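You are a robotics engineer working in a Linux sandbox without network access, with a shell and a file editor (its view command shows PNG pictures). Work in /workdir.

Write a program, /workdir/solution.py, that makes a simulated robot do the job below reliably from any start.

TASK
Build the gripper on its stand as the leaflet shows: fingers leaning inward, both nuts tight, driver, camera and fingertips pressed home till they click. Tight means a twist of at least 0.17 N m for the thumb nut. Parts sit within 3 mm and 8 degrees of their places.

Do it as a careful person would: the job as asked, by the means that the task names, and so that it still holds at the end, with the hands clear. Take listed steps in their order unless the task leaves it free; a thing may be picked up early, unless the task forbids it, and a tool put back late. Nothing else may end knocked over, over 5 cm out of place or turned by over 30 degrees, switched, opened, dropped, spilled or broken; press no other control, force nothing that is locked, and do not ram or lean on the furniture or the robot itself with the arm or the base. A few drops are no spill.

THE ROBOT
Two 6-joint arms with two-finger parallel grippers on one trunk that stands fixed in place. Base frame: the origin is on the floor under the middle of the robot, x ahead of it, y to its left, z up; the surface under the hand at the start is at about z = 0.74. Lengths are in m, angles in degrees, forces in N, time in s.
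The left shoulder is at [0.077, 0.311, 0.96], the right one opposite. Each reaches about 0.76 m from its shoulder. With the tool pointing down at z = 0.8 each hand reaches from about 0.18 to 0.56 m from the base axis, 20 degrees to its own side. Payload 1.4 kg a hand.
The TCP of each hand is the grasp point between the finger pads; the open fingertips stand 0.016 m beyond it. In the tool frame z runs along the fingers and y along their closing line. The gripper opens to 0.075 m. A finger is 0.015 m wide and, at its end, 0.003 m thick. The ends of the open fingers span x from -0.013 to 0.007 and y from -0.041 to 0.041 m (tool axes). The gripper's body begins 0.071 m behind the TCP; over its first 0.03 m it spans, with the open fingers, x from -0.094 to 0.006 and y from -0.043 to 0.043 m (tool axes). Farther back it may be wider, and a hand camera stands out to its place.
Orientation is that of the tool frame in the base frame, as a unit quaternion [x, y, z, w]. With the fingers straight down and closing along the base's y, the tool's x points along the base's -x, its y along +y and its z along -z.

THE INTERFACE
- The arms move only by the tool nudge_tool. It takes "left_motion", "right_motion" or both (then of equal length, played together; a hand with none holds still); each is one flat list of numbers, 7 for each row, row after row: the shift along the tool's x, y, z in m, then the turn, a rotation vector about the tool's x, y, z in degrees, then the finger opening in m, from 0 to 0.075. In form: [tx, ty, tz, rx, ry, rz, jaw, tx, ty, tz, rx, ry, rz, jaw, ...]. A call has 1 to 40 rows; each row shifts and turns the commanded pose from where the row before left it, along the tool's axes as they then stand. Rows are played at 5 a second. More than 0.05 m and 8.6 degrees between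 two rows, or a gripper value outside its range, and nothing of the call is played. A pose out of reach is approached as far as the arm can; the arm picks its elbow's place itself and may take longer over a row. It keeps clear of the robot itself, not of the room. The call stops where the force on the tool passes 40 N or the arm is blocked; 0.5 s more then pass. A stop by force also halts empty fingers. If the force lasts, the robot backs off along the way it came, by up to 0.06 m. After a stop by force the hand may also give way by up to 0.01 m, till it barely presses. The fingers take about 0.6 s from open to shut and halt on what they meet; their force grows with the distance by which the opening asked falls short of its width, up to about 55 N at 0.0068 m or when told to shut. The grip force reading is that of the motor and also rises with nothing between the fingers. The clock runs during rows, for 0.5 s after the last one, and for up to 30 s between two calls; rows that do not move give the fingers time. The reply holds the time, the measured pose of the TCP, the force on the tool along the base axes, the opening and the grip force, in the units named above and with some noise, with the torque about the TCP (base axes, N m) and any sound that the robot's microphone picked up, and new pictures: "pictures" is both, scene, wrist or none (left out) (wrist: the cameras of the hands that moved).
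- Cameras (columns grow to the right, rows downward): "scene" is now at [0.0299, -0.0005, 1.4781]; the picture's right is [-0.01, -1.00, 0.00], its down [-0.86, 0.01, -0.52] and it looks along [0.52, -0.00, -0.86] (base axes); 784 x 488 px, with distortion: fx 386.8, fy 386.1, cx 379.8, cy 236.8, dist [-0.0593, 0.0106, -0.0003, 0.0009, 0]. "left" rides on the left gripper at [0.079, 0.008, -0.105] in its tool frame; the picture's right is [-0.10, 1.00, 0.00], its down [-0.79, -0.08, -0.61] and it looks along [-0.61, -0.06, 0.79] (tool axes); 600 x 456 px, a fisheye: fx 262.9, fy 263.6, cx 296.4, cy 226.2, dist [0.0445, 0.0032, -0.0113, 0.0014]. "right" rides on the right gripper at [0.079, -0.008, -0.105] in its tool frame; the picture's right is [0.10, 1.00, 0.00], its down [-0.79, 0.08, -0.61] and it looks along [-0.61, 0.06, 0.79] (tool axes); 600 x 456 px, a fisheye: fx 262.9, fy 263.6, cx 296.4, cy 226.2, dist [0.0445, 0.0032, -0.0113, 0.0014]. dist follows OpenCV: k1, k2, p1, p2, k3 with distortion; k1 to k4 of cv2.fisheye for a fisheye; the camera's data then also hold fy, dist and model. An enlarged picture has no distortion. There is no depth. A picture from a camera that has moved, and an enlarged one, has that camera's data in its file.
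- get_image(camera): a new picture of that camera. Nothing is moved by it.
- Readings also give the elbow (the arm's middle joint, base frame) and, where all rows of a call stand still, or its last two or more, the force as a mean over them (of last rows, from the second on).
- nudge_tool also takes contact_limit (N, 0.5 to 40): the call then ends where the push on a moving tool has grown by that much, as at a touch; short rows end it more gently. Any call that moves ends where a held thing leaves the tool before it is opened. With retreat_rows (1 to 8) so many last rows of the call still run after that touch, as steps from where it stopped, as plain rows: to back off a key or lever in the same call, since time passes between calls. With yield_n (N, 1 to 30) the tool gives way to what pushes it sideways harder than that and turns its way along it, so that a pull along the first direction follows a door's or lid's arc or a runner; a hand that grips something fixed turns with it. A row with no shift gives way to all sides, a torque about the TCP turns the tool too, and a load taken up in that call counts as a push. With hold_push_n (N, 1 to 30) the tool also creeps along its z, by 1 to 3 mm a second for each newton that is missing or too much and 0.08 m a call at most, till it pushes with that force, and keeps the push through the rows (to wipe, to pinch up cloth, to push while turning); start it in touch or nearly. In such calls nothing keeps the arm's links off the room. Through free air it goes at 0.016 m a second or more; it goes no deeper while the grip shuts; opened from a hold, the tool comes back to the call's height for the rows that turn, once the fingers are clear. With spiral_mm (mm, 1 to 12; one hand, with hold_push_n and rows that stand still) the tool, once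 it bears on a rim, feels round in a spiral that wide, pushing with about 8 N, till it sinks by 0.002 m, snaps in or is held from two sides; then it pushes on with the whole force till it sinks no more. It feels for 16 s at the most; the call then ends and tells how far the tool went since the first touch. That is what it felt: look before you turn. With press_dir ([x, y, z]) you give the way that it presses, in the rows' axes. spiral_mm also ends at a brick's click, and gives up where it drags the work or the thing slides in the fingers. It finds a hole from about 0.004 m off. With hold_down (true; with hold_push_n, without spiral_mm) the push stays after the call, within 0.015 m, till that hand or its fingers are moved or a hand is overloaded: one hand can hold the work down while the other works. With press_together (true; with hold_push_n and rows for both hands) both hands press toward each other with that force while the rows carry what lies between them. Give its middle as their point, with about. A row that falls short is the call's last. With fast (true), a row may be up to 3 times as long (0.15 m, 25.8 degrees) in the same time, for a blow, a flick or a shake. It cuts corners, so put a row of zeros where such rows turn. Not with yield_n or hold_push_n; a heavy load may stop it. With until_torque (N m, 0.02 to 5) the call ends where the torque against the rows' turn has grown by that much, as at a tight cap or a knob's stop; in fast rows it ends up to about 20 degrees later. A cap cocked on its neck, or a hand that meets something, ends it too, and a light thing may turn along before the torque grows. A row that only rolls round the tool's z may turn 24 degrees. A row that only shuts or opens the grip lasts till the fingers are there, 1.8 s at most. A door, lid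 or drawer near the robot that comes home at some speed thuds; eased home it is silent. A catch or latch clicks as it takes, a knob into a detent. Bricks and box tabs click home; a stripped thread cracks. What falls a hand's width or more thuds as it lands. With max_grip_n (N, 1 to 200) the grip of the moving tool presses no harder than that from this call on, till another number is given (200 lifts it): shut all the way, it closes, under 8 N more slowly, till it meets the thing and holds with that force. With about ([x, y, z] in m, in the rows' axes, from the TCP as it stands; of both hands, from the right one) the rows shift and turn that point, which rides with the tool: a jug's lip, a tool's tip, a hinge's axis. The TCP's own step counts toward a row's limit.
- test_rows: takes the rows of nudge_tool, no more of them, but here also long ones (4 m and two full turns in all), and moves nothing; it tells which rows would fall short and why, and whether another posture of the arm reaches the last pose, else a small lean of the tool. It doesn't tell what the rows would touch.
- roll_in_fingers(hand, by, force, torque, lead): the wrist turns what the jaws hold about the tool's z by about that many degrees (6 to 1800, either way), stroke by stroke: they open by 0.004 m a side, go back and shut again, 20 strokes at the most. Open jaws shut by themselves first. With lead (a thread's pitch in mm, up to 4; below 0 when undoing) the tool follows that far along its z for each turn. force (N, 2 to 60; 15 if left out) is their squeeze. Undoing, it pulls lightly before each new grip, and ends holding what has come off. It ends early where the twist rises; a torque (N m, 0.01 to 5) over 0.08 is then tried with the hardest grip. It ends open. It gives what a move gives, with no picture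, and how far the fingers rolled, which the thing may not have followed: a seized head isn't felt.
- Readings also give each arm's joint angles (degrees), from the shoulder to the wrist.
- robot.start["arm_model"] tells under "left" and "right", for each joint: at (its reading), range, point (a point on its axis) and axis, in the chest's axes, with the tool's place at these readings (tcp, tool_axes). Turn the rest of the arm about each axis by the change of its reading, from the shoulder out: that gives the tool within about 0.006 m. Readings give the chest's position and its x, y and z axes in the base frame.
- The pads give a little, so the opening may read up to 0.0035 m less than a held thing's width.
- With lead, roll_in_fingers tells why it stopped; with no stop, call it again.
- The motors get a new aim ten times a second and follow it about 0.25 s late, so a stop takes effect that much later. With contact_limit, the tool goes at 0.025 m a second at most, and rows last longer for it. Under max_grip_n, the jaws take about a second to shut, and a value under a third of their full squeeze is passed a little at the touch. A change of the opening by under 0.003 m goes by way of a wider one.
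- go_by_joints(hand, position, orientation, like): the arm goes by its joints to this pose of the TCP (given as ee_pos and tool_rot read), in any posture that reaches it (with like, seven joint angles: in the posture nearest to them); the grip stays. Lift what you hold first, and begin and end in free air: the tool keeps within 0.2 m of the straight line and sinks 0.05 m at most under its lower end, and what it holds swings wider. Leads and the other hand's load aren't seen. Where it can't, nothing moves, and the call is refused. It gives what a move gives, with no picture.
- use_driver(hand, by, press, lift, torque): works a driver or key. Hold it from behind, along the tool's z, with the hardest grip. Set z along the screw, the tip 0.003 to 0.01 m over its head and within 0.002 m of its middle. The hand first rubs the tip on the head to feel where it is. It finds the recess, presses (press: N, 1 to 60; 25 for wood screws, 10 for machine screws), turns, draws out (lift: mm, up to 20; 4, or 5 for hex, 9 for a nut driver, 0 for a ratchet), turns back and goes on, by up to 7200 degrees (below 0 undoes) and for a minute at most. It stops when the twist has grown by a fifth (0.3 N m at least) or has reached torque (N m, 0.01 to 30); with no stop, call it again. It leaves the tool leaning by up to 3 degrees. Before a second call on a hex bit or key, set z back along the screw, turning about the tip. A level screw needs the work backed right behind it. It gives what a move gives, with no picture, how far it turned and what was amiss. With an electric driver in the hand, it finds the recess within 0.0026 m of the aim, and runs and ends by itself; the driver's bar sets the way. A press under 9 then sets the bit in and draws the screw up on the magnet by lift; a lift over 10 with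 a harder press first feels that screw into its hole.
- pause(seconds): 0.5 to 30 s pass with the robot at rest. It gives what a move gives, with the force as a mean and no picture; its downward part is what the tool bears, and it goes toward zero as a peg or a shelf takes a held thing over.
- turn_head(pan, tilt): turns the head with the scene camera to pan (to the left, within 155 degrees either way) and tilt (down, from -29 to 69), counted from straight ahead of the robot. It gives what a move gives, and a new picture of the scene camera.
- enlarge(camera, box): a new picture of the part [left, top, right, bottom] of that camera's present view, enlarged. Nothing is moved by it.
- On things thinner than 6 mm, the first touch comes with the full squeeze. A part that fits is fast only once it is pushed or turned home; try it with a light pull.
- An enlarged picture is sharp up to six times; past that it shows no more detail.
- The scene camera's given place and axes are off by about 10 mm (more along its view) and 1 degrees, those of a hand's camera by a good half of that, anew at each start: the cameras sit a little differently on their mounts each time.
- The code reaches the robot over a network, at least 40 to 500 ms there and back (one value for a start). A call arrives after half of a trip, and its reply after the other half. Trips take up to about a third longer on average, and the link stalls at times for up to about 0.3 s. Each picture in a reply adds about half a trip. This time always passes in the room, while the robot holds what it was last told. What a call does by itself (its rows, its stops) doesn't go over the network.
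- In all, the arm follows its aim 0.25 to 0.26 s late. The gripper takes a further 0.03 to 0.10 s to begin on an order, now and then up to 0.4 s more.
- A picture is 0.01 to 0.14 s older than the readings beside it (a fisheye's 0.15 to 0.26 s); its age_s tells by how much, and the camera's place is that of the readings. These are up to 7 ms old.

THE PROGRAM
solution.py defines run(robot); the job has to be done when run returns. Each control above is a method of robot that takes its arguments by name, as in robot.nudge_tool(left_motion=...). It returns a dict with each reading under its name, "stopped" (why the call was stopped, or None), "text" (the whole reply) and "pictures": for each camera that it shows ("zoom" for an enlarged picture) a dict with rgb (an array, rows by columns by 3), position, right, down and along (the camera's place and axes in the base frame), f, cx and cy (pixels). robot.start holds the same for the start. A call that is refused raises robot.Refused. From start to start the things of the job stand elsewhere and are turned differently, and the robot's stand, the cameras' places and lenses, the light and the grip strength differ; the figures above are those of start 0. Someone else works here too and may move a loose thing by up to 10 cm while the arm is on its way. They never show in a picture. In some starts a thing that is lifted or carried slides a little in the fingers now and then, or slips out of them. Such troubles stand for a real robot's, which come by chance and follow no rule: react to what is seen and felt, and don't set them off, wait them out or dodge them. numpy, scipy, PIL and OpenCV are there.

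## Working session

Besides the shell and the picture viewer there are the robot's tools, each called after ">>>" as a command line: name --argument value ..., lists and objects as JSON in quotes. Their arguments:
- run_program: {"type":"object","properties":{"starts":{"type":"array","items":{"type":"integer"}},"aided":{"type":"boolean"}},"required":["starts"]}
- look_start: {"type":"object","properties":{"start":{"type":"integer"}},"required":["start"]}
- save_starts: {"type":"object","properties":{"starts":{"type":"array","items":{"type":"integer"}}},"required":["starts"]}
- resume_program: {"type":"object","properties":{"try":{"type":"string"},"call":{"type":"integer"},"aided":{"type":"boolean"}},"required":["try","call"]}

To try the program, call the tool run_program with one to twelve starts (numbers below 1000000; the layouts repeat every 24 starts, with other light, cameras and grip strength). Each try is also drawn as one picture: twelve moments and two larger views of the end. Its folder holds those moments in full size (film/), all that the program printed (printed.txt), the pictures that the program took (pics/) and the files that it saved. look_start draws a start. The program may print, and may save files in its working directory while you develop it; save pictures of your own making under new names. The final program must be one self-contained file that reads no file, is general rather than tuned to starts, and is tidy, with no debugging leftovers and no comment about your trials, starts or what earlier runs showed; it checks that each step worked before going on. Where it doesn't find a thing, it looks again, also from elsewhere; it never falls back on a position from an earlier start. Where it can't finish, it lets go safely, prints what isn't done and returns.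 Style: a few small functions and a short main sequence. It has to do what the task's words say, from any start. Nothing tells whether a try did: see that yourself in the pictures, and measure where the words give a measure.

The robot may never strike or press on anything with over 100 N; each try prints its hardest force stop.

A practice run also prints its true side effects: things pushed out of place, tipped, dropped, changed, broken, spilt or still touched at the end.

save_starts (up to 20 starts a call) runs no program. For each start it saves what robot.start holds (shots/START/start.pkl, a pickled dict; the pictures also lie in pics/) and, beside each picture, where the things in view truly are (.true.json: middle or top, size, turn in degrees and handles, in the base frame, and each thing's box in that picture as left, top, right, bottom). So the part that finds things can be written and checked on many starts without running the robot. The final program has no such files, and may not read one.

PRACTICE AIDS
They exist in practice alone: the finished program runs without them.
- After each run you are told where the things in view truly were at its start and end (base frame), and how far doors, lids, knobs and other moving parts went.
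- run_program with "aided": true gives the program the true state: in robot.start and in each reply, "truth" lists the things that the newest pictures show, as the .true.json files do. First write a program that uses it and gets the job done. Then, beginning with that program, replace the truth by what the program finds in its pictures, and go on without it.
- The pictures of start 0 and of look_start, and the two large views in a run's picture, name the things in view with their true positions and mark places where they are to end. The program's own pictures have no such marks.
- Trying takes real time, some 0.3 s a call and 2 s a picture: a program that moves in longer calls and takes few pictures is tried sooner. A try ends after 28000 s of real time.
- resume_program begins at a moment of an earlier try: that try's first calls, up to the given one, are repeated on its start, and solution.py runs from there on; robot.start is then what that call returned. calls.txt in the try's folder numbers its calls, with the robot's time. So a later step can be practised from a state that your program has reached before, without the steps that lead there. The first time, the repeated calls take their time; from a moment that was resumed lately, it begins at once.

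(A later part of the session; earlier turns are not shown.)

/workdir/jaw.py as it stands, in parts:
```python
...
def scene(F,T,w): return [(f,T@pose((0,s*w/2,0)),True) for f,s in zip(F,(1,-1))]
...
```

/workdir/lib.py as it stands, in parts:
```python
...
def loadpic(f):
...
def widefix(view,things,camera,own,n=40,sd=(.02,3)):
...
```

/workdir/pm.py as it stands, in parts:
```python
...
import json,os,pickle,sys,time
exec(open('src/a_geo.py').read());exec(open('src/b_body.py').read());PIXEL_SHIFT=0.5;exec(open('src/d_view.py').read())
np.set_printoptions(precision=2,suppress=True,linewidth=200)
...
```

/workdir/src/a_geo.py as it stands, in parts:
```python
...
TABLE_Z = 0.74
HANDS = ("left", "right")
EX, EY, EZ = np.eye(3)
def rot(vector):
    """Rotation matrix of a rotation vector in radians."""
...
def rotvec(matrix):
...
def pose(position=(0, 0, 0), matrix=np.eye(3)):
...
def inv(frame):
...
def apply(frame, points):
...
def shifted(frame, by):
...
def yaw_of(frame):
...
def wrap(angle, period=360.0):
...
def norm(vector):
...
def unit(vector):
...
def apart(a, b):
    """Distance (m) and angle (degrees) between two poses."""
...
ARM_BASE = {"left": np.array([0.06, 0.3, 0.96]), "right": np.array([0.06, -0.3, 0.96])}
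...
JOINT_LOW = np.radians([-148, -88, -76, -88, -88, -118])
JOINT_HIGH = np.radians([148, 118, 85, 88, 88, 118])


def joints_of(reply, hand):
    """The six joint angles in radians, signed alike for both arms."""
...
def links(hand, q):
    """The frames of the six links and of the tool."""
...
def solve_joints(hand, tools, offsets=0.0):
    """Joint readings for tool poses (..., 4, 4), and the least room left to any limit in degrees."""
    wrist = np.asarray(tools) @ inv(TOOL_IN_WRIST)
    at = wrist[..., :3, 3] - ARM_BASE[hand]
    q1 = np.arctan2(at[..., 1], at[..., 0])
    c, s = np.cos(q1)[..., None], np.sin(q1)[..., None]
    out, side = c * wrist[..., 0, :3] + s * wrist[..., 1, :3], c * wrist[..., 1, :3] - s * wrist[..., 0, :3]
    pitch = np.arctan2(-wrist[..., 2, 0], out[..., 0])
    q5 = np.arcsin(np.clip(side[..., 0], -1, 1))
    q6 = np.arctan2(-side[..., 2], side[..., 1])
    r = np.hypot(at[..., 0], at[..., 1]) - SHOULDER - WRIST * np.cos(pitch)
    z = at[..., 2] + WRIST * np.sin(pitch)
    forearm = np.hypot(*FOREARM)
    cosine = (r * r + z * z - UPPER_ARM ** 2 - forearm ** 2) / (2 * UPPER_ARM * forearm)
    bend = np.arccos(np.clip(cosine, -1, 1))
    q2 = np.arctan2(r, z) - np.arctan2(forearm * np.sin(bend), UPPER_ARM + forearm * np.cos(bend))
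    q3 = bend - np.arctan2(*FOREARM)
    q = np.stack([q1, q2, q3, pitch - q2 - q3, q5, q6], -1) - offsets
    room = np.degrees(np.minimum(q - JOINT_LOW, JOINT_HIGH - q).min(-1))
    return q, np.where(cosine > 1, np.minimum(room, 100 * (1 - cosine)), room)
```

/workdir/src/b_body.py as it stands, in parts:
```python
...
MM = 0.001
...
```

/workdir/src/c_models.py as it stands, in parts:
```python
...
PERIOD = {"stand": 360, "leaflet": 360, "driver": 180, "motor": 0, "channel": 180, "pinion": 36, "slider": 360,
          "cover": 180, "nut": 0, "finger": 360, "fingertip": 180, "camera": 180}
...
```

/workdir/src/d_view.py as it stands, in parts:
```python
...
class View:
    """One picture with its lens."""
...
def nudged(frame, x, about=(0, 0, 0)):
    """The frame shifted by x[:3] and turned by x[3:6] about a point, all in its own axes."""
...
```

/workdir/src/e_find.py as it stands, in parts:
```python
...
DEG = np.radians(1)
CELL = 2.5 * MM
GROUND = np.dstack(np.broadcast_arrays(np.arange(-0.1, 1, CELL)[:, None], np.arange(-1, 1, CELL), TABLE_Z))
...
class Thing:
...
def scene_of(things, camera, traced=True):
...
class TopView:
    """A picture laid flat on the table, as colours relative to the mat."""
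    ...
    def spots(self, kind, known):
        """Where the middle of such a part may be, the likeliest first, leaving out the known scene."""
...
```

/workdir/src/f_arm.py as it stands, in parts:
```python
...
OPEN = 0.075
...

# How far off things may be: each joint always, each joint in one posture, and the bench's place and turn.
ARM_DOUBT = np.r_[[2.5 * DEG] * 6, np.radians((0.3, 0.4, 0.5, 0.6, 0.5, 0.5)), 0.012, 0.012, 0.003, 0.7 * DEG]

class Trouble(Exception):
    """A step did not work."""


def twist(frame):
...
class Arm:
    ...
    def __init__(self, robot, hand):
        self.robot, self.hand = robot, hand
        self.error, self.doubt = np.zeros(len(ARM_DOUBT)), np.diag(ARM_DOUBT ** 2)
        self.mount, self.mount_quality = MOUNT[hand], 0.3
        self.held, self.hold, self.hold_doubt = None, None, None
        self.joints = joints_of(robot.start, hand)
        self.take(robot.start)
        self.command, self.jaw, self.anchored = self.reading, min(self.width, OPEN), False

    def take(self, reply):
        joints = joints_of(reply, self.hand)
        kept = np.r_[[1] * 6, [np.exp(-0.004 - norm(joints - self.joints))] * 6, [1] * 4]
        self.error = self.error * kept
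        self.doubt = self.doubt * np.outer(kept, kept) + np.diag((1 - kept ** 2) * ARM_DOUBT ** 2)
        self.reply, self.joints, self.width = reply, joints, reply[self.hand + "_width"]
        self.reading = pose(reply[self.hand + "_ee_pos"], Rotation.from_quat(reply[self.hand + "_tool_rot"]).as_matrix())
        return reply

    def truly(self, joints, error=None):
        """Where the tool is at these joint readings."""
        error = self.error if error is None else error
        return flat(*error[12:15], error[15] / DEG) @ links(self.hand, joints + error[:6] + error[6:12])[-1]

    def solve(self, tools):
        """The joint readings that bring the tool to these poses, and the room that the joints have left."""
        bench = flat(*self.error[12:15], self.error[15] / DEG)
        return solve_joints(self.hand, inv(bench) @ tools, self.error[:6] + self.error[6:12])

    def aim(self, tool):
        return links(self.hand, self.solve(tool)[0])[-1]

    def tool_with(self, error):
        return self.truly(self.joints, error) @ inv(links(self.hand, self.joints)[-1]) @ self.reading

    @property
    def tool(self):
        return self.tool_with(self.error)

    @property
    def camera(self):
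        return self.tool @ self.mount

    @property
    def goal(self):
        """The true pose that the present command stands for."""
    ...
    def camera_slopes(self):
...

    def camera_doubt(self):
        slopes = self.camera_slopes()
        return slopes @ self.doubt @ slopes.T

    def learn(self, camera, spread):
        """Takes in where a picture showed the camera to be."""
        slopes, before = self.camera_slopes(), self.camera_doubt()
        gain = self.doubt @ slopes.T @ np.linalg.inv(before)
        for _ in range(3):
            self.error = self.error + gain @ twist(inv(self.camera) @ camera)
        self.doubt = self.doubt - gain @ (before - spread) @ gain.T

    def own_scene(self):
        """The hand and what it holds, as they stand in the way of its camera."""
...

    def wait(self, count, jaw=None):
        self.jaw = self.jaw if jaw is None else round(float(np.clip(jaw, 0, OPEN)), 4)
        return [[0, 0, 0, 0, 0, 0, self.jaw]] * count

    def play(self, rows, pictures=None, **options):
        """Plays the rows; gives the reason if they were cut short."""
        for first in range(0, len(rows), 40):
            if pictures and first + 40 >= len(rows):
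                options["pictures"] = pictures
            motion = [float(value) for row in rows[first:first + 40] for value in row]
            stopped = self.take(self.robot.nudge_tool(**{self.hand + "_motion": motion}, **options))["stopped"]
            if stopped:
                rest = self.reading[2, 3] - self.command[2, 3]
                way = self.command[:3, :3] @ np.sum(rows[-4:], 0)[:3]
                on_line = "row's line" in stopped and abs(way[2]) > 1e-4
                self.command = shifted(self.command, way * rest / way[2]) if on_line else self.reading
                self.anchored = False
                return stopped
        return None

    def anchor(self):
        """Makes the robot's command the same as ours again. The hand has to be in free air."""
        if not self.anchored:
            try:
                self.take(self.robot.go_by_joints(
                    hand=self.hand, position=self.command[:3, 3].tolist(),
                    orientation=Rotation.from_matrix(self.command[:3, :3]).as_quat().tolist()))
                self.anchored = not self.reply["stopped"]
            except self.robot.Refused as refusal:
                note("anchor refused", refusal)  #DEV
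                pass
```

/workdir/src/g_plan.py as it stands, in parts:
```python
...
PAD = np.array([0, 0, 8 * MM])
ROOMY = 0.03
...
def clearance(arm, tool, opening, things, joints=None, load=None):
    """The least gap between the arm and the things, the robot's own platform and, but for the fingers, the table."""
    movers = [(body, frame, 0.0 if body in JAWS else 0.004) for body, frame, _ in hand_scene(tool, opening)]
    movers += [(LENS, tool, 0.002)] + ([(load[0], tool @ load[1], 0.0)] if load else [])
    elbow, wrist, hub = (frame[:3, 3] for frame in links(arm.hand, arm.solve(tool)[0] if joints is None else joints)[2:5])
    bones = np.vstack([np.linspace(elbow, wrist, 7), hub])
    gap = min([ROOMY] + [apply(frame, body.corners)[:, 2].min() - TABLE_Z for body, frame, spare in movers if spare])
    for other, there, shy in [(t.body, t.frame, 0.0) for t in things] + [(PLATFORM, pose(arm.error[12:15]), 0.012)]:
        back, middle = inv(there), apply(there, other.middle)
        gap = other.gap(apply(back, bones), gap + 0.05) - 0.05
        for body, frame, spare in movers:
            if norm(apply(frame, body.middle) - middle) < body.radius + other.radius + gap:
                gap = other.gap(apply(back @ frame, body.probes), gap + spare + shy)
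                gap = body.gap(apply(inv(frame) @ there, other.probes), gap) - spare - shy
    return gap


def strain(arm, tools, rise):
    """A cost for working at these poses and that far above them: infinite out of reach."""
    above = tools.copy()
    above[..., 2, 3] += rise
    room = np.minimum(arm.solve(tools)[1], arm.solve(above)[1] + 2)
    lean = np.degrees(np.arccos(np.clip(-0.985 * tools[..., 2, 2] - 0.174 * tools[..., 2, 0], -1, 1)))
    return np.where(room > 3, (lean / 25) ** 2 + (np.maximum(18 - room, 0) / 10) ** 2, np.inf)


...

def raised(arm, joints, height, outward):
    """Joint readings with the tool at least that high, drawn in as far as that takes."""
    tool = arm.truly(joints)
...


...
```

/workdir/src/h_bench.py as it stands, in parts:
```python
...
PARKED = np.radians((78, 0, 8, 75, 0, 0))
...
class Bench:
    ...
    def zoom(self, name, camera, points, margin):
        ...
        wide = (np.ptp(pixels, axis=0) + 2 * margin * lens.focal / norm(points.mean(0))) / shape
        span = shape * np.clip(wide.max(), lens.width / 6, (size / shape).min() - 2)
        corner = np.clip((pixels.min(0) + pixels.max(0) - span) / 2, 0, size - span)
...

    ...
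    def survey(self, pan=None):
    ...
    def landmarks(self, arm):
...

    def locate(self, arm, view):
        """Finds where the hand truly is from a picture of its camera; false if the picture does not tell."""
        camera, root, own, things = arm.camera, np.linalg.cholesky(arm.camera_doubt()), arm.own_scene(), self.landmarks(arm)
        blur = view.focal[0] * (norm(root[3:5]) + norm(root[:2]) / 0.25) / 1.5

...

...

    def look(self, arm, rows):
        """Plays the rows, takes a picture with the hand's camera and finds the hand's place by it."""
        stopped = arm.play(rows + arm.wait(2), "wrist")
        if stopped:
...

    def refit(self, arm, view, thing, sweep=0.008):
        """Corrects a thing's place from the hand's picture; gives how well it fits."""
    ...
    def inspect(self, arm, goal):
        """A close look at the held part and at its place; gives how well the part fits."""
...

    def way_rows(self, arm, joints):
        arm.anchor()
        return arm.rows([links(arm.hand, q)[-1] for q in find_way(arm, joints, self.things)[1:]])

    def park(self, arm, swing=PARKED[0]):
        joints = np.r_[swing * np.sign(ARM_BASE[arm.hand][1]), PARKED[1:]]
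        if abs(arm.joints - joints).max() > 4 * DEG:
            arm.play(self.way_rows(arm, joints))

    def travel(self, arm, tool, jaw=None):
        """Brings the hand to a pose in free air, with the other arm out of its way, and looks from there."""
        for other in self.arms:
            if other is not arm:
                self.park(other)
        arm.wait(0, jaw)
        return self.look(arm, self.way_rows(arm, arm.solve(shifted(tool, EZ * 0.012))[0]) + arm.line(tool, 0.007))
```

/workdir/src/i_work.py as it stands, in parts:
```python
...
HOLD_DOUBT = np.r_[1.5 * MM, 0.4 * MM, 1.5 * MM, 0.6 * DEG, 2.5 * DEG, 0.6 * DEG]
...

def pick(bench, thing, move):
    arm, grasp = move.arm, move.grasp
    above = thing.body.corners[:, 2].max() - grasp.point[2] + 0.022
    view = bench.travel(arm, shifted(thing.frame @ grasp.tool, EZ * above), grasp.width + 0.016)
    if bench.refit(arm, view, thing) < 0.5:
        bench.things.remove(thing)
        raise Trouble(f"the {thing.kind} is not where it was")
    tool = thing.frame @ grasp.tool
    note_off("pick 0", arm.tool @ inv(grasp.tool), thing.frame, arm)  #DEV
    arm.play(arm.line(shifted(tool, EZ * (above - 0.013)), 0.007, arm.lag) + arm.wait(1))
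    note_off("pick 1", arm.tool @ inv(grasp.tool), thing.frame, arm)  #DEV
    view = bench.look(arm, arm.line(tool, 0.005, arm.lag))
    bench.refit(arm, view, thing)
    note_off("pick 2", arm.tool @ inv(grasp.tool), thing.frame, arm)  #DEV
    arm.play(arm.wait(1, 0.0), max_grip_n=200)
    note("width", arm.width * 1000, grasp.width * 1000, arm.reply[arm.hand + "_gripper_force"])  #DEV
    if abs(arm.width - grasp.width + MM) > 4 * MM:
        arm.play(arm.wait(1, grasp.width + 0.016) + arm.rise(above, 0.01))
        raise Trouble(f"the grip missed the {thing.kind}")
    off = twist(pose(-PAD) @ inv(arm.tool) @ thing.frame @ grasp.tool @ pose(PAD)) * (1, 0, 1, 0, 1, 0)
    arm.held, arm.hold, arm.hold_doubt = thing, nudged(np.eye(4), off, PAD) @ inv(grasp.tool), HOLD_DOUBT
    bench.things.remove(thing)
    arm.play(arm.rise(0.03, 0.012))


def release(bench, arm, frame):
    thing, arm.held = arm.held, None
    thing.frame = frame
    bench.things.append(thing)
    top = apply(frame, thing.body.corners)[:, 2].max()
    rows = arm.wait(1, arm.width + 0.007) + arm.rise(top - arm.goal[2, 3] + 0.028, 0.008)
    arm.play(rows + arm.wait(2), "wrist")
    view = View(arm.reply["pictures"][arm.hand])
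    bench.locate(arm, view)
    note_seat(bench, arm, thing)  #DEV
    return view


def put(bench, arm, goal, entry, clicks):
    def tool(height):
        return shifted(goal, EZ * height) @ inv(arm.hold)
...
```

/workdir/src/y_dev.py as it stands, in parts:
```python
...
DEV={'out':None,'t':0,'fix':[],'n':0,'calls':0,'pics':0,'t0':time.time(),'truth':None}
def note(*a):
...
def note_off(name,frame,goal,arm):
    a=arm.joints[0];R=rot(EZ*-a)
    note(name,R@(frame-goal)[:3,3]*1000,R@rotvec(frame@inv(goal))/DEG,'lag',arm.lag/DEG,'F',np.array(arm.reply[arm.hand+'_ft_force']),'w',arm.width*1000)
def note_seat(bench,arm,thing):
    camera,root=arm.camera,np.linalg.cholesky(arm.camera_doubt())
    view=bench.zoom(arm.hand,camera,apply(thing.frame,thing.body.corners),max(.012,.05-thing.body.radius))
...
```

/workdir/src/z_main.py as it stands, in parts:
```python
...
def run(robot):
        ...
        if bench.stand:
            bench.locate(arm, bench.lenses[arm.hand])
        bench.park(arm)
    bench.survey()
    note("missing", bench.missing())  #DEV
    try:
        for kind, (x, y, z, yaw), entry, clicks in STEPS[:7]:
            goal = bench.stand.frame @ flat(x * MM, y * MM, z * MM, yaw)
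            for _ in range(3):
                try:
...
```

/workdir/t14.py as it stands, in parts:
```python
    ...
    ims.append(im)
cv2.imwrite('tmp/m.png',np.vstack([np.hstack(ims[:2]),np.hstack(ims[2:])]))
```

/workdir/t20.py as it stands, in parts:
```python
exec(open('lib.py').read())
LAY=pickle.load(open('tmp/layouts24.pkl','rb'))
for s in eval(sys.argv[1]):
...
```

```bash
cd /workdir && (OMP_NUM_THREADS=1 python t20.py [3] > tmp/o3.txt & OMP_NUM_THREADS=1 python t20.py [6] > tmp/o6.txt; wait); cat tmp/o3.txt tmp/o6.txt
```

```text
3
60 12.6 0.63 60.1 [ -6.1 -15.9   5.4] [-3.8 -3.4  1.2] [-2.  -3.9  5.7 -6.8  0.8 -3.2] 
60 14.2 0.69 60.1 [ -6.4 -17.1   4. ] [-3.6 -3.9  1.5] [-2.3 -3.9  6.  -7.3  1.5 -3.5] 
60 15.9 0.7 60.1 [ -6.4 -17.    3.8] [-3.6 -3.9  1.5] [-2.3 -3.9  6.1 -7.5  1.5 -3.5] 
45 17.7 0.67 45.2 [ -7.5 -17.9   3.7] [-3.8 -4.1  1.5] [-2.3 -4.8  8.4 -9.   1.6 -3.6] 
45 19.3 0.68 45.2 [ -7.8 -17.5   3.8] [-3.7 -4.   1.5] [-2.3 -4.8  8.2 -8.6  1.6 -3.6] 
35 21.2 0.67 36.1 [ -8.5 -17.7   3.9] [-3.7 -4.   1.5] [-2.3 -5.8 10.2 -9.7  1.5 -3.6] 
35 22.8 0.66 36.1 [ -8.8 -17.4   3.8] [-3.6 -4.   1.5] [-2.3 -5.8 10.2 -9.8  1.5 -3.6] 
25 24.6 0.67 25.4 [ -7.1 -19.8   8.1] [-4.4 -4.6  1.4] [ -2.3  -7.6  13.  -11.7   1.5  -3.5] 
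25 26.2 0.66 25.4 [-10.1 -16.7   3.4] [-3.6 -3.9  1.4] [ -2.3  -7.5  13.9 -11.5   1.5  -3.5] 
15 28.1 0.66 15.3 [ -3.3 -23.2  17.8] [-5.8 -6.   1.5] [ -2.1 -10.6  17.2 -14.8   1.5  -3.5] 
15 29.7 0.66 15.6 [-12.6 -12.8  -0.1] [-3.4 -3.8  1.5] [ -2.1 -11.1  21.5 -15.4   1.5  -3.5] 
6 31.5 0.67 6.0 [ -2.6 -23.1  18.8] [-6.3 -6.4  1.5] [ -2.1 -14.7  25.3 -19.5   1.4  -3.5] 
6 33.1 0.66 6.0 [-17.3  -7.4  -0.6] [-3.7 -4.1  1.5] [ -2.1 -17.6  34.2 -22.1   1.4  -3.5] 
6 34.7 0.65 6.0 [-18.8  -5.8  -3.2] [-3.3 -3.8  1.5] [ -2.1 -17.5  34.8 -22.2   1.4  -3.5] 
15 36.5 0.66 16.5 [-31.7   8.3 -22.3] [-0.4 -0.9  1.5] [ -2.1 -14.   31.2 -18.    1.5  -3.5] 
25 38.4 0.66 25.7 [-27.2   3.7 -25.2] [ 0.5 -0.1  1.5] [ -2.1  -8.1  20.5 -12.1   1.4  -3.4] 
45 40.2 0.67 45.0 [-15.3  -8.6  -8.7] [-1.8 -2.4  1.5] [-2.2 -4.9 10.8 -8.7  1.5 -3.6] 
45 41.8 0.68 44.8 [ -7.6 -17.2   2.9] [-3.5 -4.   1.5] [-2.2 -4.8  8.4 -8.7  1.5 -3.6] 
20 43.6 0.64 18.1 [  4.6 -30.7  25.1] [-7.  -6.8  1.5] [ -2.1  -7.8  10.5 -12.4   1.2  -3.5] 
80 46.0 0.37 80.1 [-25.1   6.8 -38.3] [ 0.6 -0.   1.8] [-2.2 -1.6 11.6 -9.5  1.5 -3.9] 
80 47.6 0.67 79.8 [ -4.3 -16.3   3.9] [-3.8 -4.1  1.6] [-2.3 -3.5  4.9 -6.9  1.6 -3.7] 
80 49.2 0.68 79.8 [ -4.2 -16.3   4. ] [-3.8 -4.1  1.6] [-2.3 -3.5  4.8 -6.8  1.5 -3.7] 
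80 50.8 0.68 79.8 [ -4.1 -16.4   4. ] [-3.8 -4.1  1.6] [-2.3 -3.5  4.7 -6.8  1.5 -3.7] 
20 53.2 0.67 21.1 [  4.  -30.9  29.6] [-7.2 -7.3  1.5] [ -2.2  -8.    9.9 -11.9   1.5  -3.6] 
20 54.9 0.67 21.4 [-10.3 -15.3   1.5] [-3.4 -3.7  1.5] [ -2.2  -8.3  15.8 -12.4   1.5  -3.6] 
20 56.5 0.66 21.4 [-10.5 -15.2   1.2] [-3.4 -3.8  1.5] [ -2.2  -8.5  16.3 -12.7   1.5  -3.5] 
35 58.3 0.66 36.0 [-16.5  -9.1  -9.4] [-1.8 -2.3  1.4] [-2.3 -5.9 12.9 -9.9  1.5 -3.5] 
80 60.6 0.68 79.9 [ -6.2 -13.8   0.9] [-3.2 -3.7  1.6] [-2.3 -3.4  5.3 -6.6  1.6 -3.7] 
80 62.2 0.68 79.9 [ -4.2 -16.    2.8] [-3.6 -4.   1.6] [-2.2 -3.3  4.8 -6.8  1.6 -3.7] 
80 63.9 0.68 79.9 [ -4.2 -16.1   2.8] [-3.6 -4.   1.6] [-2.3 -3.2  4.7 -6.8  1.6 -3.7] 
6
60 9.4 0.65 60.1 [12.6 22.4 -3.9] [4.4 8.4 0.7] [  3.5   9.9 -16.   15.5  -2.2   2.5] 
60 10.6 0.66 60.0 [13.4 22.3 -3.9] [4.3 8.4 0.4] [  3.6  10.  -16.2  15.6  -2.3   2.7] 
60 11.7 0.66 60.0 [13.5 22.6 -4.1] [4.2 8.4 0.4] [  3.7  10.  -16.2  15.5  -2.4   2.8] 
45 13.1 0.65 46.4 [14.4 22.5 -5.8] [4.5 8.1 0.7] [  3.4  14.1 -24.7  19.8  -2.    2.3] 
45 14.2 0.66 46.4 [13.5 23.2 -5.6] [4.7 8.3 0.7] [  3.4  14.1 -24.8  20.2  -1.9   2.3] 
35 15.5 0.68 36.3 [12.8 24.5 -7.1] [4.6 8.2 0.8] [  3.3  19.8 -36.3  25.9  -1.9   2.1] 
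35 16.7 0.67 36.0 [12.1 24.8 -6.8] [4.7 8.3 0.8] [  3.3  19.6 -36.   26.   -1.9   2.1] 
25 18.0 0.65 26.7 [  5.5  30.3 -16.1] [5.7 9.7 0.8] [  3.3  15.9 -26.7  21.9  -1.9   2.1] 
25 19.2 0.68 26.4 [ 9.3 27.5 -8.6] [4.7 8.3 0.8] [  3.3  14.9 -26.4  21.1  -1.9   2.1] 
15 20.5 0.68 18.0 [ -7.   40.8 -25.3] [ 7.3 11.6  0.7] [  3.3  12.3 -18.   19.5  -2.    2.1] 
15 21.6 0.69 17.6 [  3.1  33.3 -13.3] [4.5 8.  0.7] [  3.3  10.5 -17.6  16.3  -2.    2.1] 
6 22.7 0.67 18.4 [ -3.4  36.9 -37. ] [ 6.7 10.7  0.7] [  3.2  13.7 -18.4  17.4  -1.7   2. ] stopped in row 2 (left hand): the force on the too
6 23.8 0.7 18.9 [  1.9  34.3 -12.9] [4.3 8.6 0.6] [  3.5  11.1 -18.9  17.4  -2.5   2.3] 
6 25.0 0.68 18.9 [  2.   33.3 -13.3] [4.8 8.6 0.7] [  3.3  11.2 -18.9  17.5  -2.1   2.1] 
15 26.4 0.7 17.6 [  2.7  32.7 -12.6] [4.3 7.9 0.7] [  3.3  10.3 -17.6  16.2  -2.1   2.1] stopped in row 3 (left hand): the force on the too
25 27.8 0.69 25.5 [14.5 24.5  2.8] [2.6 6.4 0.7] [  3.5  13.1 -25.5  19.2  -2.4   2.4] 
45 29.1 0.68 45.1 [27.  12.5 16. ] [1.6 5.1 0.4] [  3.5  18.1 -37.8  24.8  -2.5   2.5] 
45 30.2 0.66 45.4 [14.1 20.3 -4.1] [4.3 8.  0.5] [  3.1  14.9 -26.5  20.7  -2.    2.2] 
20 31.7 0.66 22.3 [ -1.6  33.9 -26.7] [ 6.7 10.9  0.6] [  3.1  14.9 -22.3  20.4  -1.8   2.1] 
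80 33.6 0.49 80.7 [28.6  9.3 31.5] [3.7 7.  0.5] [  3.7  10.2 -22.8  20.5  -1.9   2.9] 
80 34.7 0.66 81.0 [18.2 17.3  0.4] [3.6 7.3 0.5] [  3.9   8.2 -12.6  12.4  -2.3   3. ] 
80 35.9 0.66 81.2 [13.2 20.9 -4.5] [4.3 8.3 0.5] [  4.    8.2 -11.4  12.4  -2.3   3.1] 
80 37.0 0.67 81.2 [13.1 20.8 -4.5] [4.3 8.2 0.5] [  3.9   8.2 -11.4  12.4  -2.3   3. ] 
20 38.9 0.64 23.4 [ -6.4  39.5 -36. ] [ 8.  12.7  0.7] [  3.3  16.5 -23.4  21.9  -1.9   2.2] 
20 40.1 0.68 23.2 [ -3.2  37.7 -25.7] [ 6.9 11.8  0.6] [  3.5  15.3 -23.2  21.5  -2.3   2.4] 
20 41.2 0.67 23.0 [ 7.1 29.3 -9.7] [4.7 8.4 0.7] [  3.3  13.2 -23.   19.3  -1.9   2.1] 
35 42.5 0.69 35.9 [20.2 20.5  8.1] [2.5 6.3 0.6] [  3.7  17.8 -35.9  24.7  -2.4   2.5] 
80 44.3 0.67 79.7 [26.2 11.5 10.9] [2.5 5.8 0.5] [  3.9   8.4 -15.5  13.3  -2.4   3. ] 
80 45.4 0.66 80.0 [13.1 21.3 -4.8] [4.2 8.3 0.5] [  4.    8.2 -11.5  12.5  -2.4   3.1] 
80 46.5 0.65 80.0 [13.1 21.2 -4.7] [4.3 8.2 0.5] [  3.9   8.2 -11.6  12.5  -2.3   3. ] 
```

```bash
cd /workdir && cat > t21.py <<'E'
exec(open('lib.py').read())
from scipy.optimize import minimize
def basis(h,q):
    L=links(h,q);T=L[-1];p=T[:3,3];R=T[:3,:3];ax=np.array([L[i][:3,k] for i,k in enumerate([2,1,1,1,2,0])]);Z=np.zeros((3,3))
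    Jp=np.cross(ax,p-np.array([l[:3,3] for l in L[:6]])).T;Jr=ax.T;r=np.hypot(*(p-ARM_BASE[h])[:2])
    return {'joint':np.vstack([Jp,Jr])*D,'jpos':np.vstack([Jp,0*Jr])*D,'jrot1':np.vstack([0*Jp,Jr])[:,:1]*D,'jrot234':np.vstack([0*Jp,Jr])[:,1:2]*D,'jrot56':np.vstack([0*Jp,Jr])[:,4:]*D,'toolrot':np.vstack([Z,R])*D,'tooltr':np.vstack([R,Z])*MM,'baserot':np.vstack([Z,np.eye(3)])*D,
     'benchxy':np.vstack([np.eye(3),Z])[:,:2]*MM,'benchz':np.vstack([np.eye(3),Z])[:,2:]*MM,'benchyaw':np.r_[np.cross(EZ,p),EZ][:,None]*D,'scale%':np.r_[(p-(.45,0,0))*(1,1,0),0,0,0][:,None]*.01,'sagz':np.r_[0,0,r-.4,0,0,0][:,None]*.01,'sagrot':np.r_[0,0,0,ax[1]*(r-.4)*10][:,None]*D}
sets=[]
for R in sys.argv[1:]:
    fx=pickle.load(open(R+'/fix.pkl','rb'))
    for h in HANDS:
        F=[f for f in fx if f['hand']==h and not f['zoom'] and f['quality']>.6 and f['q'][2]>-45*D and norm(f['F'])<16]
        if len(F)<3: continue
        y=[];B=[]
        for f in F:
            T=f['cam']@inv(f['mount']);y.append(np.r_[(T-f['reading'])[:3,3],rotvec(T@inv(f['reading']))]);B.append(basis(h,f['q']))
        Q=np.array([f['q'] for f in F]);sets.append((np.concatenate(y),{k:np.vstack([b[k] for b in B]) for k in B[0]},np.linalg.norm(Q[:,None]-Q,axis=2)))
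keys=list(sets[0][1]);print([len(s[0])//6 for s in sets])
def nll(l):
    s=np.exp(l);t=0
    for y,B,dq in sets:
        C=sum(s[i]**2*B[k]@B[k].T for i,k in enumerate(keys))+np.kron(np.exp(-dq/1.0),np.diag([(s[-4]*MM)**2]*3+[(s[-3]*D)**2]*3))+np.kron(np.eye(len(dq)),np.diag([(s[-2]*MM)**2]*3+[(s[-1]*D)**2]*3))
        Lc=np.linalg.cholesky(C);z=np.linalg.solve(Lc,y);t+=z@z/2+np.log(np.diag(Lc)).sum()
    return t
r=minimize(nll,np.zeros(len(keys)+4),method='L-BFGS-B',bounds=[(-4,4)]*(len(keys)+4))
print(r.fun,{k:round(float(v),2) for k,v in zip(keys+['locmm','locdeg','nmm','ndeg'],np.exp(r.x))})
E
python t21.py runs/011_start{2,3,7,9}
```

```text
[13, 3, 4, 12, 14, 8, 11, 9]
-2393.81131562492 {'joint': 1.57, 'jpos': 0.02, 'jrot1': 0.02, 'jrot234': 0.21, 'jrot56': 0.02, 'toolrot': 0.12, 'tooltr': 0.05, 'baserot': 0.51, 'benchxy': 14.0, 'benchz': 0.03, 'benchyaw': 0.02, 'scale%': 0.17, 'sagz': 0.02, 'sagrot': 0.22, 'locmm': 1.19, 'locdeg': 0.17, 'nmm': 0.55, 'ndeg': 0.1}
```

```bash
cd /workdir && python - <<'E'
def sub(f,a,b):
    s=open(f).read();assert a in s,(f,a);open(f,'w').write(s.replace(a,b))
def cut(f,a,b,new):
    s=open(f).read();i=s.index(a);j=s.index(b,i) if b else len(s);open(f,'w').write(s[:i]+new+s[j:])
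open('ed.py','w').write('''def sub(f,a,b):
    f='/workdir/src/'+f;s=open(f).read();assert a in s,(f,a);open(f,'w').write(s.replace(a,b))
def cut(f,a,b,new):
    f='/workdir/src/'+f;s=open(f).read();i=s.index(a);j=s.index(b,i) if b else len(s);open(f,'w').write(s[:i]+new+s[j:])
''')
exec(open('ed.py').read())
sub('a_geo.py','''JOINT_HIGH = np.radians([148, 118, 85, 88, 88, 118])
''','''JOINT_HIGH = np.radians([148, 118, 85, 88, 88, 118])
ELBOW_WEIGHT = 0.21  # A nearly straight elbow is weak and unsteady, so its bend counts for little as room.
''')
sub('a_geo.py',"np.minimum(q - JOINT_LOW, JOINT_HIGH - q).min(-1))","np.minimum((q - JOINT_LOW) * (1, 1, ELBOW_WEIGHT, 1, 1, 1), JOINT_HIGH - q).min(-1))")
cut('f_arm.py','# How far off things may be','class Trouble','''# How far off things may be: each joint, the bench's place and turn, and the tool's place and turn in one posture.
ARM_DOUBT = np.r_[[2.2 * DEG] * 6, 0.015, 0.015, 0.008, np.radians((0.4, 0.4, 0.8)), [1.3 * MM] * 3, [0.22 * DEG] * 3]
LOCAL = np.arange(18) >= 12
# A joint that has turned this far in one direction trails its command by a steady amount.
PLAY = np.radians((0.5, 0.9, 1.0, 1.5, 1.6, 1.6))


''')
cut('f_arm.py','        self.held, self.hold, self.hold_doubt','    def aim','''        self.held, self.hold, self.hold_doubt = None, None, None
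        self.base, self.lag, self.run_in = np.zeros(3), np.zeros(6), PLAY
        self.joints = joints_of(robot.start, hand)
        self.take(robot.start)
        self.command, self.jaw, self.anchored = self.reading, min(self.width, OPEN), False

    def take(self, reply):
        joints = joints_of(reply, self.hand)
        kept = np.exp(-norm(joints - self.joints) * LOCAL)
        self.error = self.error * kept
        self.doubt = self.doubt * np.outer(kept, kept) + np.diag((1 - kept ** 2) * ARM_DOUBT ** 2)
        self.reply, self.joints, self.width = reply, joints, reply[self.hand + "_width"]
        self.reading = pose(reply[self.hand + "_ee_pos"], Rotation.from_quat(reply[self.hand + "_tool_rot"]).as_matrix())
        return reply

    def truly(self, joints, error=None):
        """Where the tool is at these joint readings."""
        error = self.error if error is None else error
        tool = pose(error[6:9], rot(error[9:12])) @ links(self.hand, joints + error[:6])[-1]
        return pose(tool[:3, 3] + error[12:15], rot(error[15:]) @ tool[:3, :3])

    def solve(self, tools):
        """The joint readings that bring the tool to these poses, and the room that the joints have left."""
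        plain = pose(matrix=rot(-self.error[15:])) @ tools
        plain[..., :3, 3] = tools[..., :3, 3] - self.error[12:15]
        joints, room = solve_joints(self.hand, inv(pose(self.error[6:9], rot(self.error[9:12]))) @ plain, self.error[:6])
        return joints, np.minimum(room, solve_joints(self.hand, pose(-self.base) @ tools)[1])

    def bend(self, joints):
        """How far the elbow is from straight, as it is read or as it truly is."""
        true = solve_joints(self.hand, pose(-self.base) @ self.truly(joints))[0]
        return max(min(joints[2], true[2]) - JOINT_LOW[2], 10 * DEG)

    def blur(self, joints):
        """How far off the tool may be at these joint readings."""
        here = self.truly(joints)[:3, 3]
        slopes = np.array([self.truly(joints, self.error + step)[:3, 3] - here for step in np.eye(18) * 1e-5]) * 1e5
        return np.sqrt(np.trace(slopes.T @ self.doubt @ slopes))

''')
cut('f_arm.py','    def aim','    def tool_with','')
sub('f_arm.py','''    def camera_doubt(self):
        slopes = self.camera_slopes()
        return slopes @ self.doubt @ slopes.T
''','''    def camera_doubt(self):
        """A root of the doubt in the camera's pose for a new picture."""
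        self.doubt = self.doubt + np.diag(0.3 * LOCAL * ARM_DOUBT ** 2)
        slopes = self.camera_slopes()
        return np.linalg.cholesky(slopes @ self.doubt @ slopes.T)
''')
sub('f_arm.py',"        slopes, before = self.camera_slopes(), self.camera_doubt()\n","        slopes = self.camera_slopes()\n        before = slopes @ self.doubt @ slopes.T\n")
for f in('h_bench.py','y_dev.py'): sub(f,'np.linalg.cholesky(arm.camera_doubt())','arm.camera_doubt()')
cut('f_arm.py','''    @property
    def lag''','    def wait(','''    def through(self, way):
        return self.rows([links(self.hand, joints)[-1] for joints in way])

    def shift(self, by, stride):
        """Rows that move the tool straight by a vector, none longer than stride."""
        start, count = self.goal, 1 + int(norm(by) / stride)
        return self.through(self.solve(np.array([shifted(start, by * k / count) for k in range(1, count + 1)]))[0])

    def plan_run_in(self, tool):
        """Chooses how to come in to poses like this: from above, with every joint taking up its play."""
        down = self.solve(tool)[0] - self.solve(shifted(tool, EZ * 8 * MM))[0]
        self.run_in = np.where(down < 0, -1, 1) * np.maximum(abs(down), PLAY)
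        self.lag = np.sign(self.run_in) * PLAY / 3

    def come_in(self, tool):
        """Rows that back off and come to rest at a pose, always from the same side."""
        end = self.solve(tool)[0] + self.lag
        return self.through([end - share * self.run_in for share in (1, 1, 0.55, 0.25, 0.08, 0)]) + self.wait(1)

    def correct(self, tool):
        """Takes in how far the joints stopped short of a pose."""
        self.lag = self.lag + self.solve(tool)[0] - self.solve(self.tool)[0]

''')
cut('f_arm.py','''                rest = self.reading''','''                return stopped''','''                self.command, self.anchored = self.reading, False
''')
sub('f_arm.py','''as_quat().tolist()))''','''as_quat().tolist(),
                    like=list(self.reply[self.hand + "_joint angles"])))''')
sub('g_plan.py',"pose(arm.error[12:15])","pose(arm.base)")
sub('g_plan.py',"arm.solve(above)[1] + 2)","arm.solve(above)[1] + 1)")
sub('g_plan.py',"(np.maximum(18 - room, 0) / 10) ** 2","(np.maximum(12 - room, 0) / 4) ** 2")
cut('g_plan.py','def raised','','''def raised(arm, joints, height, outward=0.0):
    """Joint readings with the tool at least that high, drawn in as far as that takes."""
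    tool = arm.truly(joints)
    away = unit((tool[:3, 3] - ARM_BASE[arm.hand]) * (1, 1, 0))
    tools = np.array([shifted(tool, EZ * max(height - tool[2, 3], 0) + away * (outward - back))
                      for back in np.arange(0, 0.25, 0.005)])
    found, room = arm.solve(tools)
    return found[np.minimum(room, min(5, arm.solve(tool)[1] - 0.5)).argmax()]


def spaced(arm, corners):
    """Joint readings along straight legs between the corners, one row apart: slower at the corners and far out."""
    way, shares = [corners[0]], np.linspace(0, 1, 13)
    for a, b in zip(corners, corners[1:]):
        tools = [links(arm.hand, a + share * (b - a))[-1] for share in shares]
        stretch = np.diff([6 / np.sin(arm.bend(a + share * (b - a)) / 2) for share in shares])
        steps = np.maximum([max(d / 0.036, angle / 7) for d, angle in map(apart, tools, tools[1:])], abs(stretch))
        length = np.r_[0, np.cumsum(steps)]
        if length[-1] > 0.02:
            marks = np.cumsum([0.4] + [1] * int(length[-1] + 0.3) + [0.4])
            way += [a + share * (b - a) for share in np.interp(marks * length[-1] / marks[-1], length, shares)]
    return way


def gap_at(arm, joints, things):
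    """The least gap that the arm and its load leave at these joint readings."""
    tool, load = arm.truly(joints), arm.held and (arm.held.body, arm.hold)
    lowest = apply(tool @ load[1], load[0].corners)[:, 2].min() if load else apply(tool, 2 * PAD)[2]
    return min(clearance(arm, tool, max(arm.width, arm.jaw), things, joints, load), lowest - TABLE_Z)


def find_way(arm, end, things):
    """Joint readings that lead from the present command to those of end, clear of everything."""
    start = solve_joints(arm.hand, arm.command)[0]
    ends = [(arm.truly(joints), gap_at(arm, joints, things)) for joints in (start, end)]

    def spare(joints):
        """By how much the gap exceeds what is wanted; near the ends less is wanted."""
        tool = arm.truly(joints)
        wanted = [gap - 0.4 * abs(gap) - 2 * MM + 0.4 * norm((tool - there)[:2, 3]) + 0.7 * MM * apart(tool, there)[1]
                  for there, gap in ends]
        return gap_at(arm, joints, things) - min(ROOMY - MM, *wanted)

    best = (-np.inf, None)
    for outward in (0, 0.07, -0.08):
        for height in TABLE_Z + np.array([0, 0.1, 0.13, 0.16, 0.19, 0.22, 0.26, 0.3]):
            way = spaced(arm, [start, raised(arm, start, height, outward), raised(arm, end, height, outward), end])
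            least = 0.0
            for joints in way[1:]:
                if least > best[0]:
                    least = min(least, spare(joints))
            if least >= 0:
                return way
            best = max(best, (least, way), key=lambda item: item[0])
    note("tight way", best[0] * 1000)  #DEV
    if best[0] < -0.02:
        raise Trouble("there is no clear way for the arm")
    return best[1]
''')
sub('h_bench.py',"np.clip(wide.max(), lens.width / 6,","np.clip(wide.max(), lens.width / (6 if name == \"scene\" else 3.3),")
cut('h_bench.py','    def locate','''        blur = view''','''    def locate(self, arm, view, things=None):
        """Finds where the hand truly is from a picture of its camera; false if the picture does not tell."""
        camera, root, own, things = arm.camera, arm.camera_doubt(), arm.own_scene(), things or self.landmarks(arm)
''')
cut('h_bench.py','    def way_rows','','''    def way_rows(self, arm, joints):
        arm.anchor()
        return arm.through(find_way(arm, joints, self.things)[1:])

    def park(self, arm, swing=PARKED[0]):
        joints = np.r_[swing * np.sign(ARM_BASE[arm.hand][1]), PARKED[1:]]
        if abs(arm.joints - joints).max() > 4 * DEG:
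            arm.play(self.way_rows(arm, joints))

    def travel(self, arm, tool):
        """Brings the hand to the first roomy pose above this one, with the other arm out of its way, and looks."""
        for other in self.arms:
            if other is not arm:
                self.park(other)
        joints = arm.solve(tool)[0]
        if arm.blur(joints) > 6 * MM:
            self.look(arm, self.way_rows(arm, raised(arm, joints, max(tool[2, 3] + 0.05, TABLE_Z + 0.17), -0.02)))
        tools = np.array([shifted(tool, EZ * up) for up in np.arange(0, 0.07, 0.01)])
        gaps = [min(gap_at(arm, joints, self.things), 0.012) if room > 2 else -1 for joints, room in zip(*arm.solve(tools))]
        tool = tools[np.argmax(gaps - 0.02 * tools[:, 2, 3])]
        arm.plan_run_in(tool)
        rows = self.way_rows(arm, arm.solve(tool)[0] + arm.lag - arm.run_in)
        return tool, self.look(arm, rows + arm.come_in(tool)[1:])
''')
sub('h_bench.py',"rows + arm.wait(2)","rows + arm.wait(1)")
sub('h_bench.py',"arm.come_in(tool)[1:]","arm.come_in(tool)")
cut('i_work.py','def pick(','','''def pick(bench, thing, move):
    arm, grasp = move.arm, move.grasp
    above = thing.body.corners[:, 2].max() - grasp.point[2] + 0.008
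    arm.wait(0, grasp.width + 0.016)
    tool, view = bench.travel(arm, shifted(thing.frame @ grasp.tool, EZ * (above + 0.012)))
    if bench.refit(arm, view, thing) < 0.55 and not (bench.locate(arm, view, [thing]) and bench.refit(arm, view, thing) > 0.55):
        bench.things.remove(thing)
        raise Trouble(f"the {thing.kind} is not where it was")
    arm.correct(tool)
    note_off("pick 0", arm.tool @ inv(grasp.tool), thing.frame, arm)  #DEV
    rows = arm.come_in(shifted(thing.frame @ grasp.tool, EZ * above))
    view = bench.look(arm, rows + arm.shift(-EZ * above, 0.006))
    bench.refit(arm, view, thing)
    note_off("pick 1", arm.tool @ inv(grasp.tool), thing.frame, arm)  #DEV
    arm.play(arm.wait(1, 0.0), max_grip_n=200)
    if abs(arm.width - grasp.width + MM) > 4 * MM:
        arm.play(arm.wait(1, grasp.width + 0.016) + arm.shift(EZ * above, 0.01))
        raise Trouble(f"the grip missed the {thing.kind}")
    off = twist(pose(-PAD) @ inv(arm.tool) @ thing.frame @ grasp.tool @ pose(PAD)) * (1, 0, 1, 0, 1, 0)
    arm.held, arm.hold, arm.hold_doubt = thing, nudged(np.eye(4), off, PAD) @ inv(grasp.tool), HOLD_DOUBT
    bench.things.remove(thing)
    arm.play(arm.shift(EZ * 0.03, 0.012))


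def release(bench, arm, frame):
    thing, arm.held = arm.held, None
    spare = next(spare for spare in (0.014, 0.01, 0.007, 0.005)
                 if spare < 0.006 or clearance(arm, arm.tool, arm.width + spare, bench.things) > 2 * MM)
    thing.frame = frame
    bench.things.append(thing)
    top = apply(frame, thing.body.corners)[:, 2].max()
    arm.play(arm.wait(1, arm.width + spare) + arm.shift(EZ * (top - arm.tool[2, 3] + 0.028), 0.008) + arm.wait(2), "wrist")
    view = View(arm.reply["pictures"][arm.hand])
    bench.locate(arm, view)
    note_seat(bench, arm, thing)  #DEV
    return view


def misfit(arm, goal):
    """How far the held part is off its place sideways, and how high above it."""
    frame = arm.tool @ arm.hold
    turn = wrap(yaw_of(frame) - yaw_of(goal)) * DEG * bool(PERIOD[arm.held.kind])
    return np.hypot(norm((frame - goal)[:2, 3]), 0.8 * turn * arm.held.body.radius), (frame - goal)[2, 3]


def put(bench, arm, goal, entry, clicks):
    def tool(height):
        return shifted(goal, EZ * height) @ inv(arm.hold)

    aim, _ = bench.travel(arm, tool(entry + 0.015))
    bench.inspect(arm, goal)
    note_off("put 0", arm.tool @ arm.hold, goal, arm)  #DEV
    for attempt in range(6):
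        arm.correct(aim)
        aim = tool(entry + 2.5 * MM)
        arm.play(arm.come_in(aim) + arm.wait(1))
        bench.inspect(arm, goal)
        note_off("put 1", arm.tool @ arm.hold, goal, arm)  #DEV
        off, height = misfit(arm, goal)
        if off > (0.5 + 0.15 * attempt) * MM:
            continue
        arm.play(arm.shift(EZ * (entry - 3 * MM - height), 0.001) + arm.wait(1))
        bench.inspect(arm, goal)
        note_off("put 2", arm.tool @ arm.hold, goal, arm)  #DEV
        off, height = misfit(arm, goal)
        if height < entry - 1.5 * MM or not entry:
            break
        aim = tool(height)
    else:
        raise RuntimeError("not in")
    if entry:
        arm.play(arm.shift(-EZ * (height + 2 * MM), 0.003) + arm.wait(1))
        bench.inspect(arm, goal)
        note_off("put 3", arm.tool @ arm.hold, goal, arm)  #DEV
    for press in range(4):
        if "snap" in arm.reply["text"] or not clicks:
            break
        arm.play(arm.shift(-EZ * 3 * MM, 0.002))
        note_off("put 4", arm.tool @ arm.hold, goal, arm)  #DEV
    if press:
        arm.play(arm.shift(EZ * 3 * MM * press, 0.005))
    release(bench, arm, goal)
''')
sub('y_dev.py',"'lag',arm.lag/DEG","'lag',((solve_joints(arm.hand,arm.command)[0]-solve_joints(arm.hand,arm.reading)[0])/DEG).round(1),'b',int(arm.bend(arm.joints)/DEG)")
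sub('y_dev.py',",'w',arm.width*1000)",",'q',DEV['fix'][-1]['quality'])")
sub('z_main.py','''            bench.locate(arm, bench.lenses[arm.hand])
        bench.park(arm)
    bench.survey()
''','''            bench.locate(arm, bench.lenses[arm.hand])
    base = np.mean([(arm.tool - arm.reading)[:3, 3] for arm in bench.arms], 0) * (1, 1, 0)
    note("base", base * 1000, (bench.stand.frame[:3, 3] - base) * 1000)  #DEV
    for arm in bench.arms:
        arm.base = base
        bench.park(arm)
    bench.survey(0)
''')
E
./mk.sh; cat > t22.py <<'E'
exec(open('lib.py').read())
LAY=pickle.load(open('tmp/layouts24.pkl','rb'));T=[Thing(*x) for x in LAY[7]]
f=sorted(glob.glob('runs/011_start7/pics/*scene.png'));print(f)
v=View(loadpic(f[2]));q,c=widefix(v,T,v.told,[],5,(.01,1));top=TopView(v,c);m=[t for t in T if t.kind=='motor'][0]
print(q,np.array(top.spots('motor',scene_of([t for t in T if t is not m],c)))*1000)
i,j=((m.middle-GROUND[0,0])[:2]/CELL).astype(int);print(top.colour[i-4:i+14:2,j])
cv2.imwrite('tmp/m.png',np.hstack([v.rgb[...,::-1][:440],(top.inside*255)[::-1,::-1,None].repeat(3,2)]))
E
rm tmp/m.png; python t22.py
```

```text
1408 solution.py
['runs/011_start7/pics/000_scene.png', 'runs/011_start7/pics/001_scene.png', 'runs/011_start7/pics/027_scene.png', 'runs/011_start7/pics/055_scene.png', 'runs/011_start7/pics/059_scene.png', 'runs/011_start7/pics/063_scene.png']
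0.8739758095981272 [[ 568.6   -29.08  762.4 ]
 [ 648.66  485.26  762.4 ]
 [ 651.09  436.74  762.4 ]
 [ 784.52 -497.33  762.4 ]]
[[-0.41 -0.01  0.  ]
 [-0.37 -0.    0.01]
 [-0.35  0.01  0.01]
 [-0.57 -0.01  0.02]
 [-0.64  0.03  0.03]
 [-0.43  0.14  0.08]
 [-0.13  0.25  0.1 ]
 [-0.21  0.32  0.01]
 [-0.21  0.41 -0.23]][ WARN:0@1.977] global loadsave.cpp:1063 imwrite_ Unsupported depth image for selected encoder is fallbacked to CV_8U.
```

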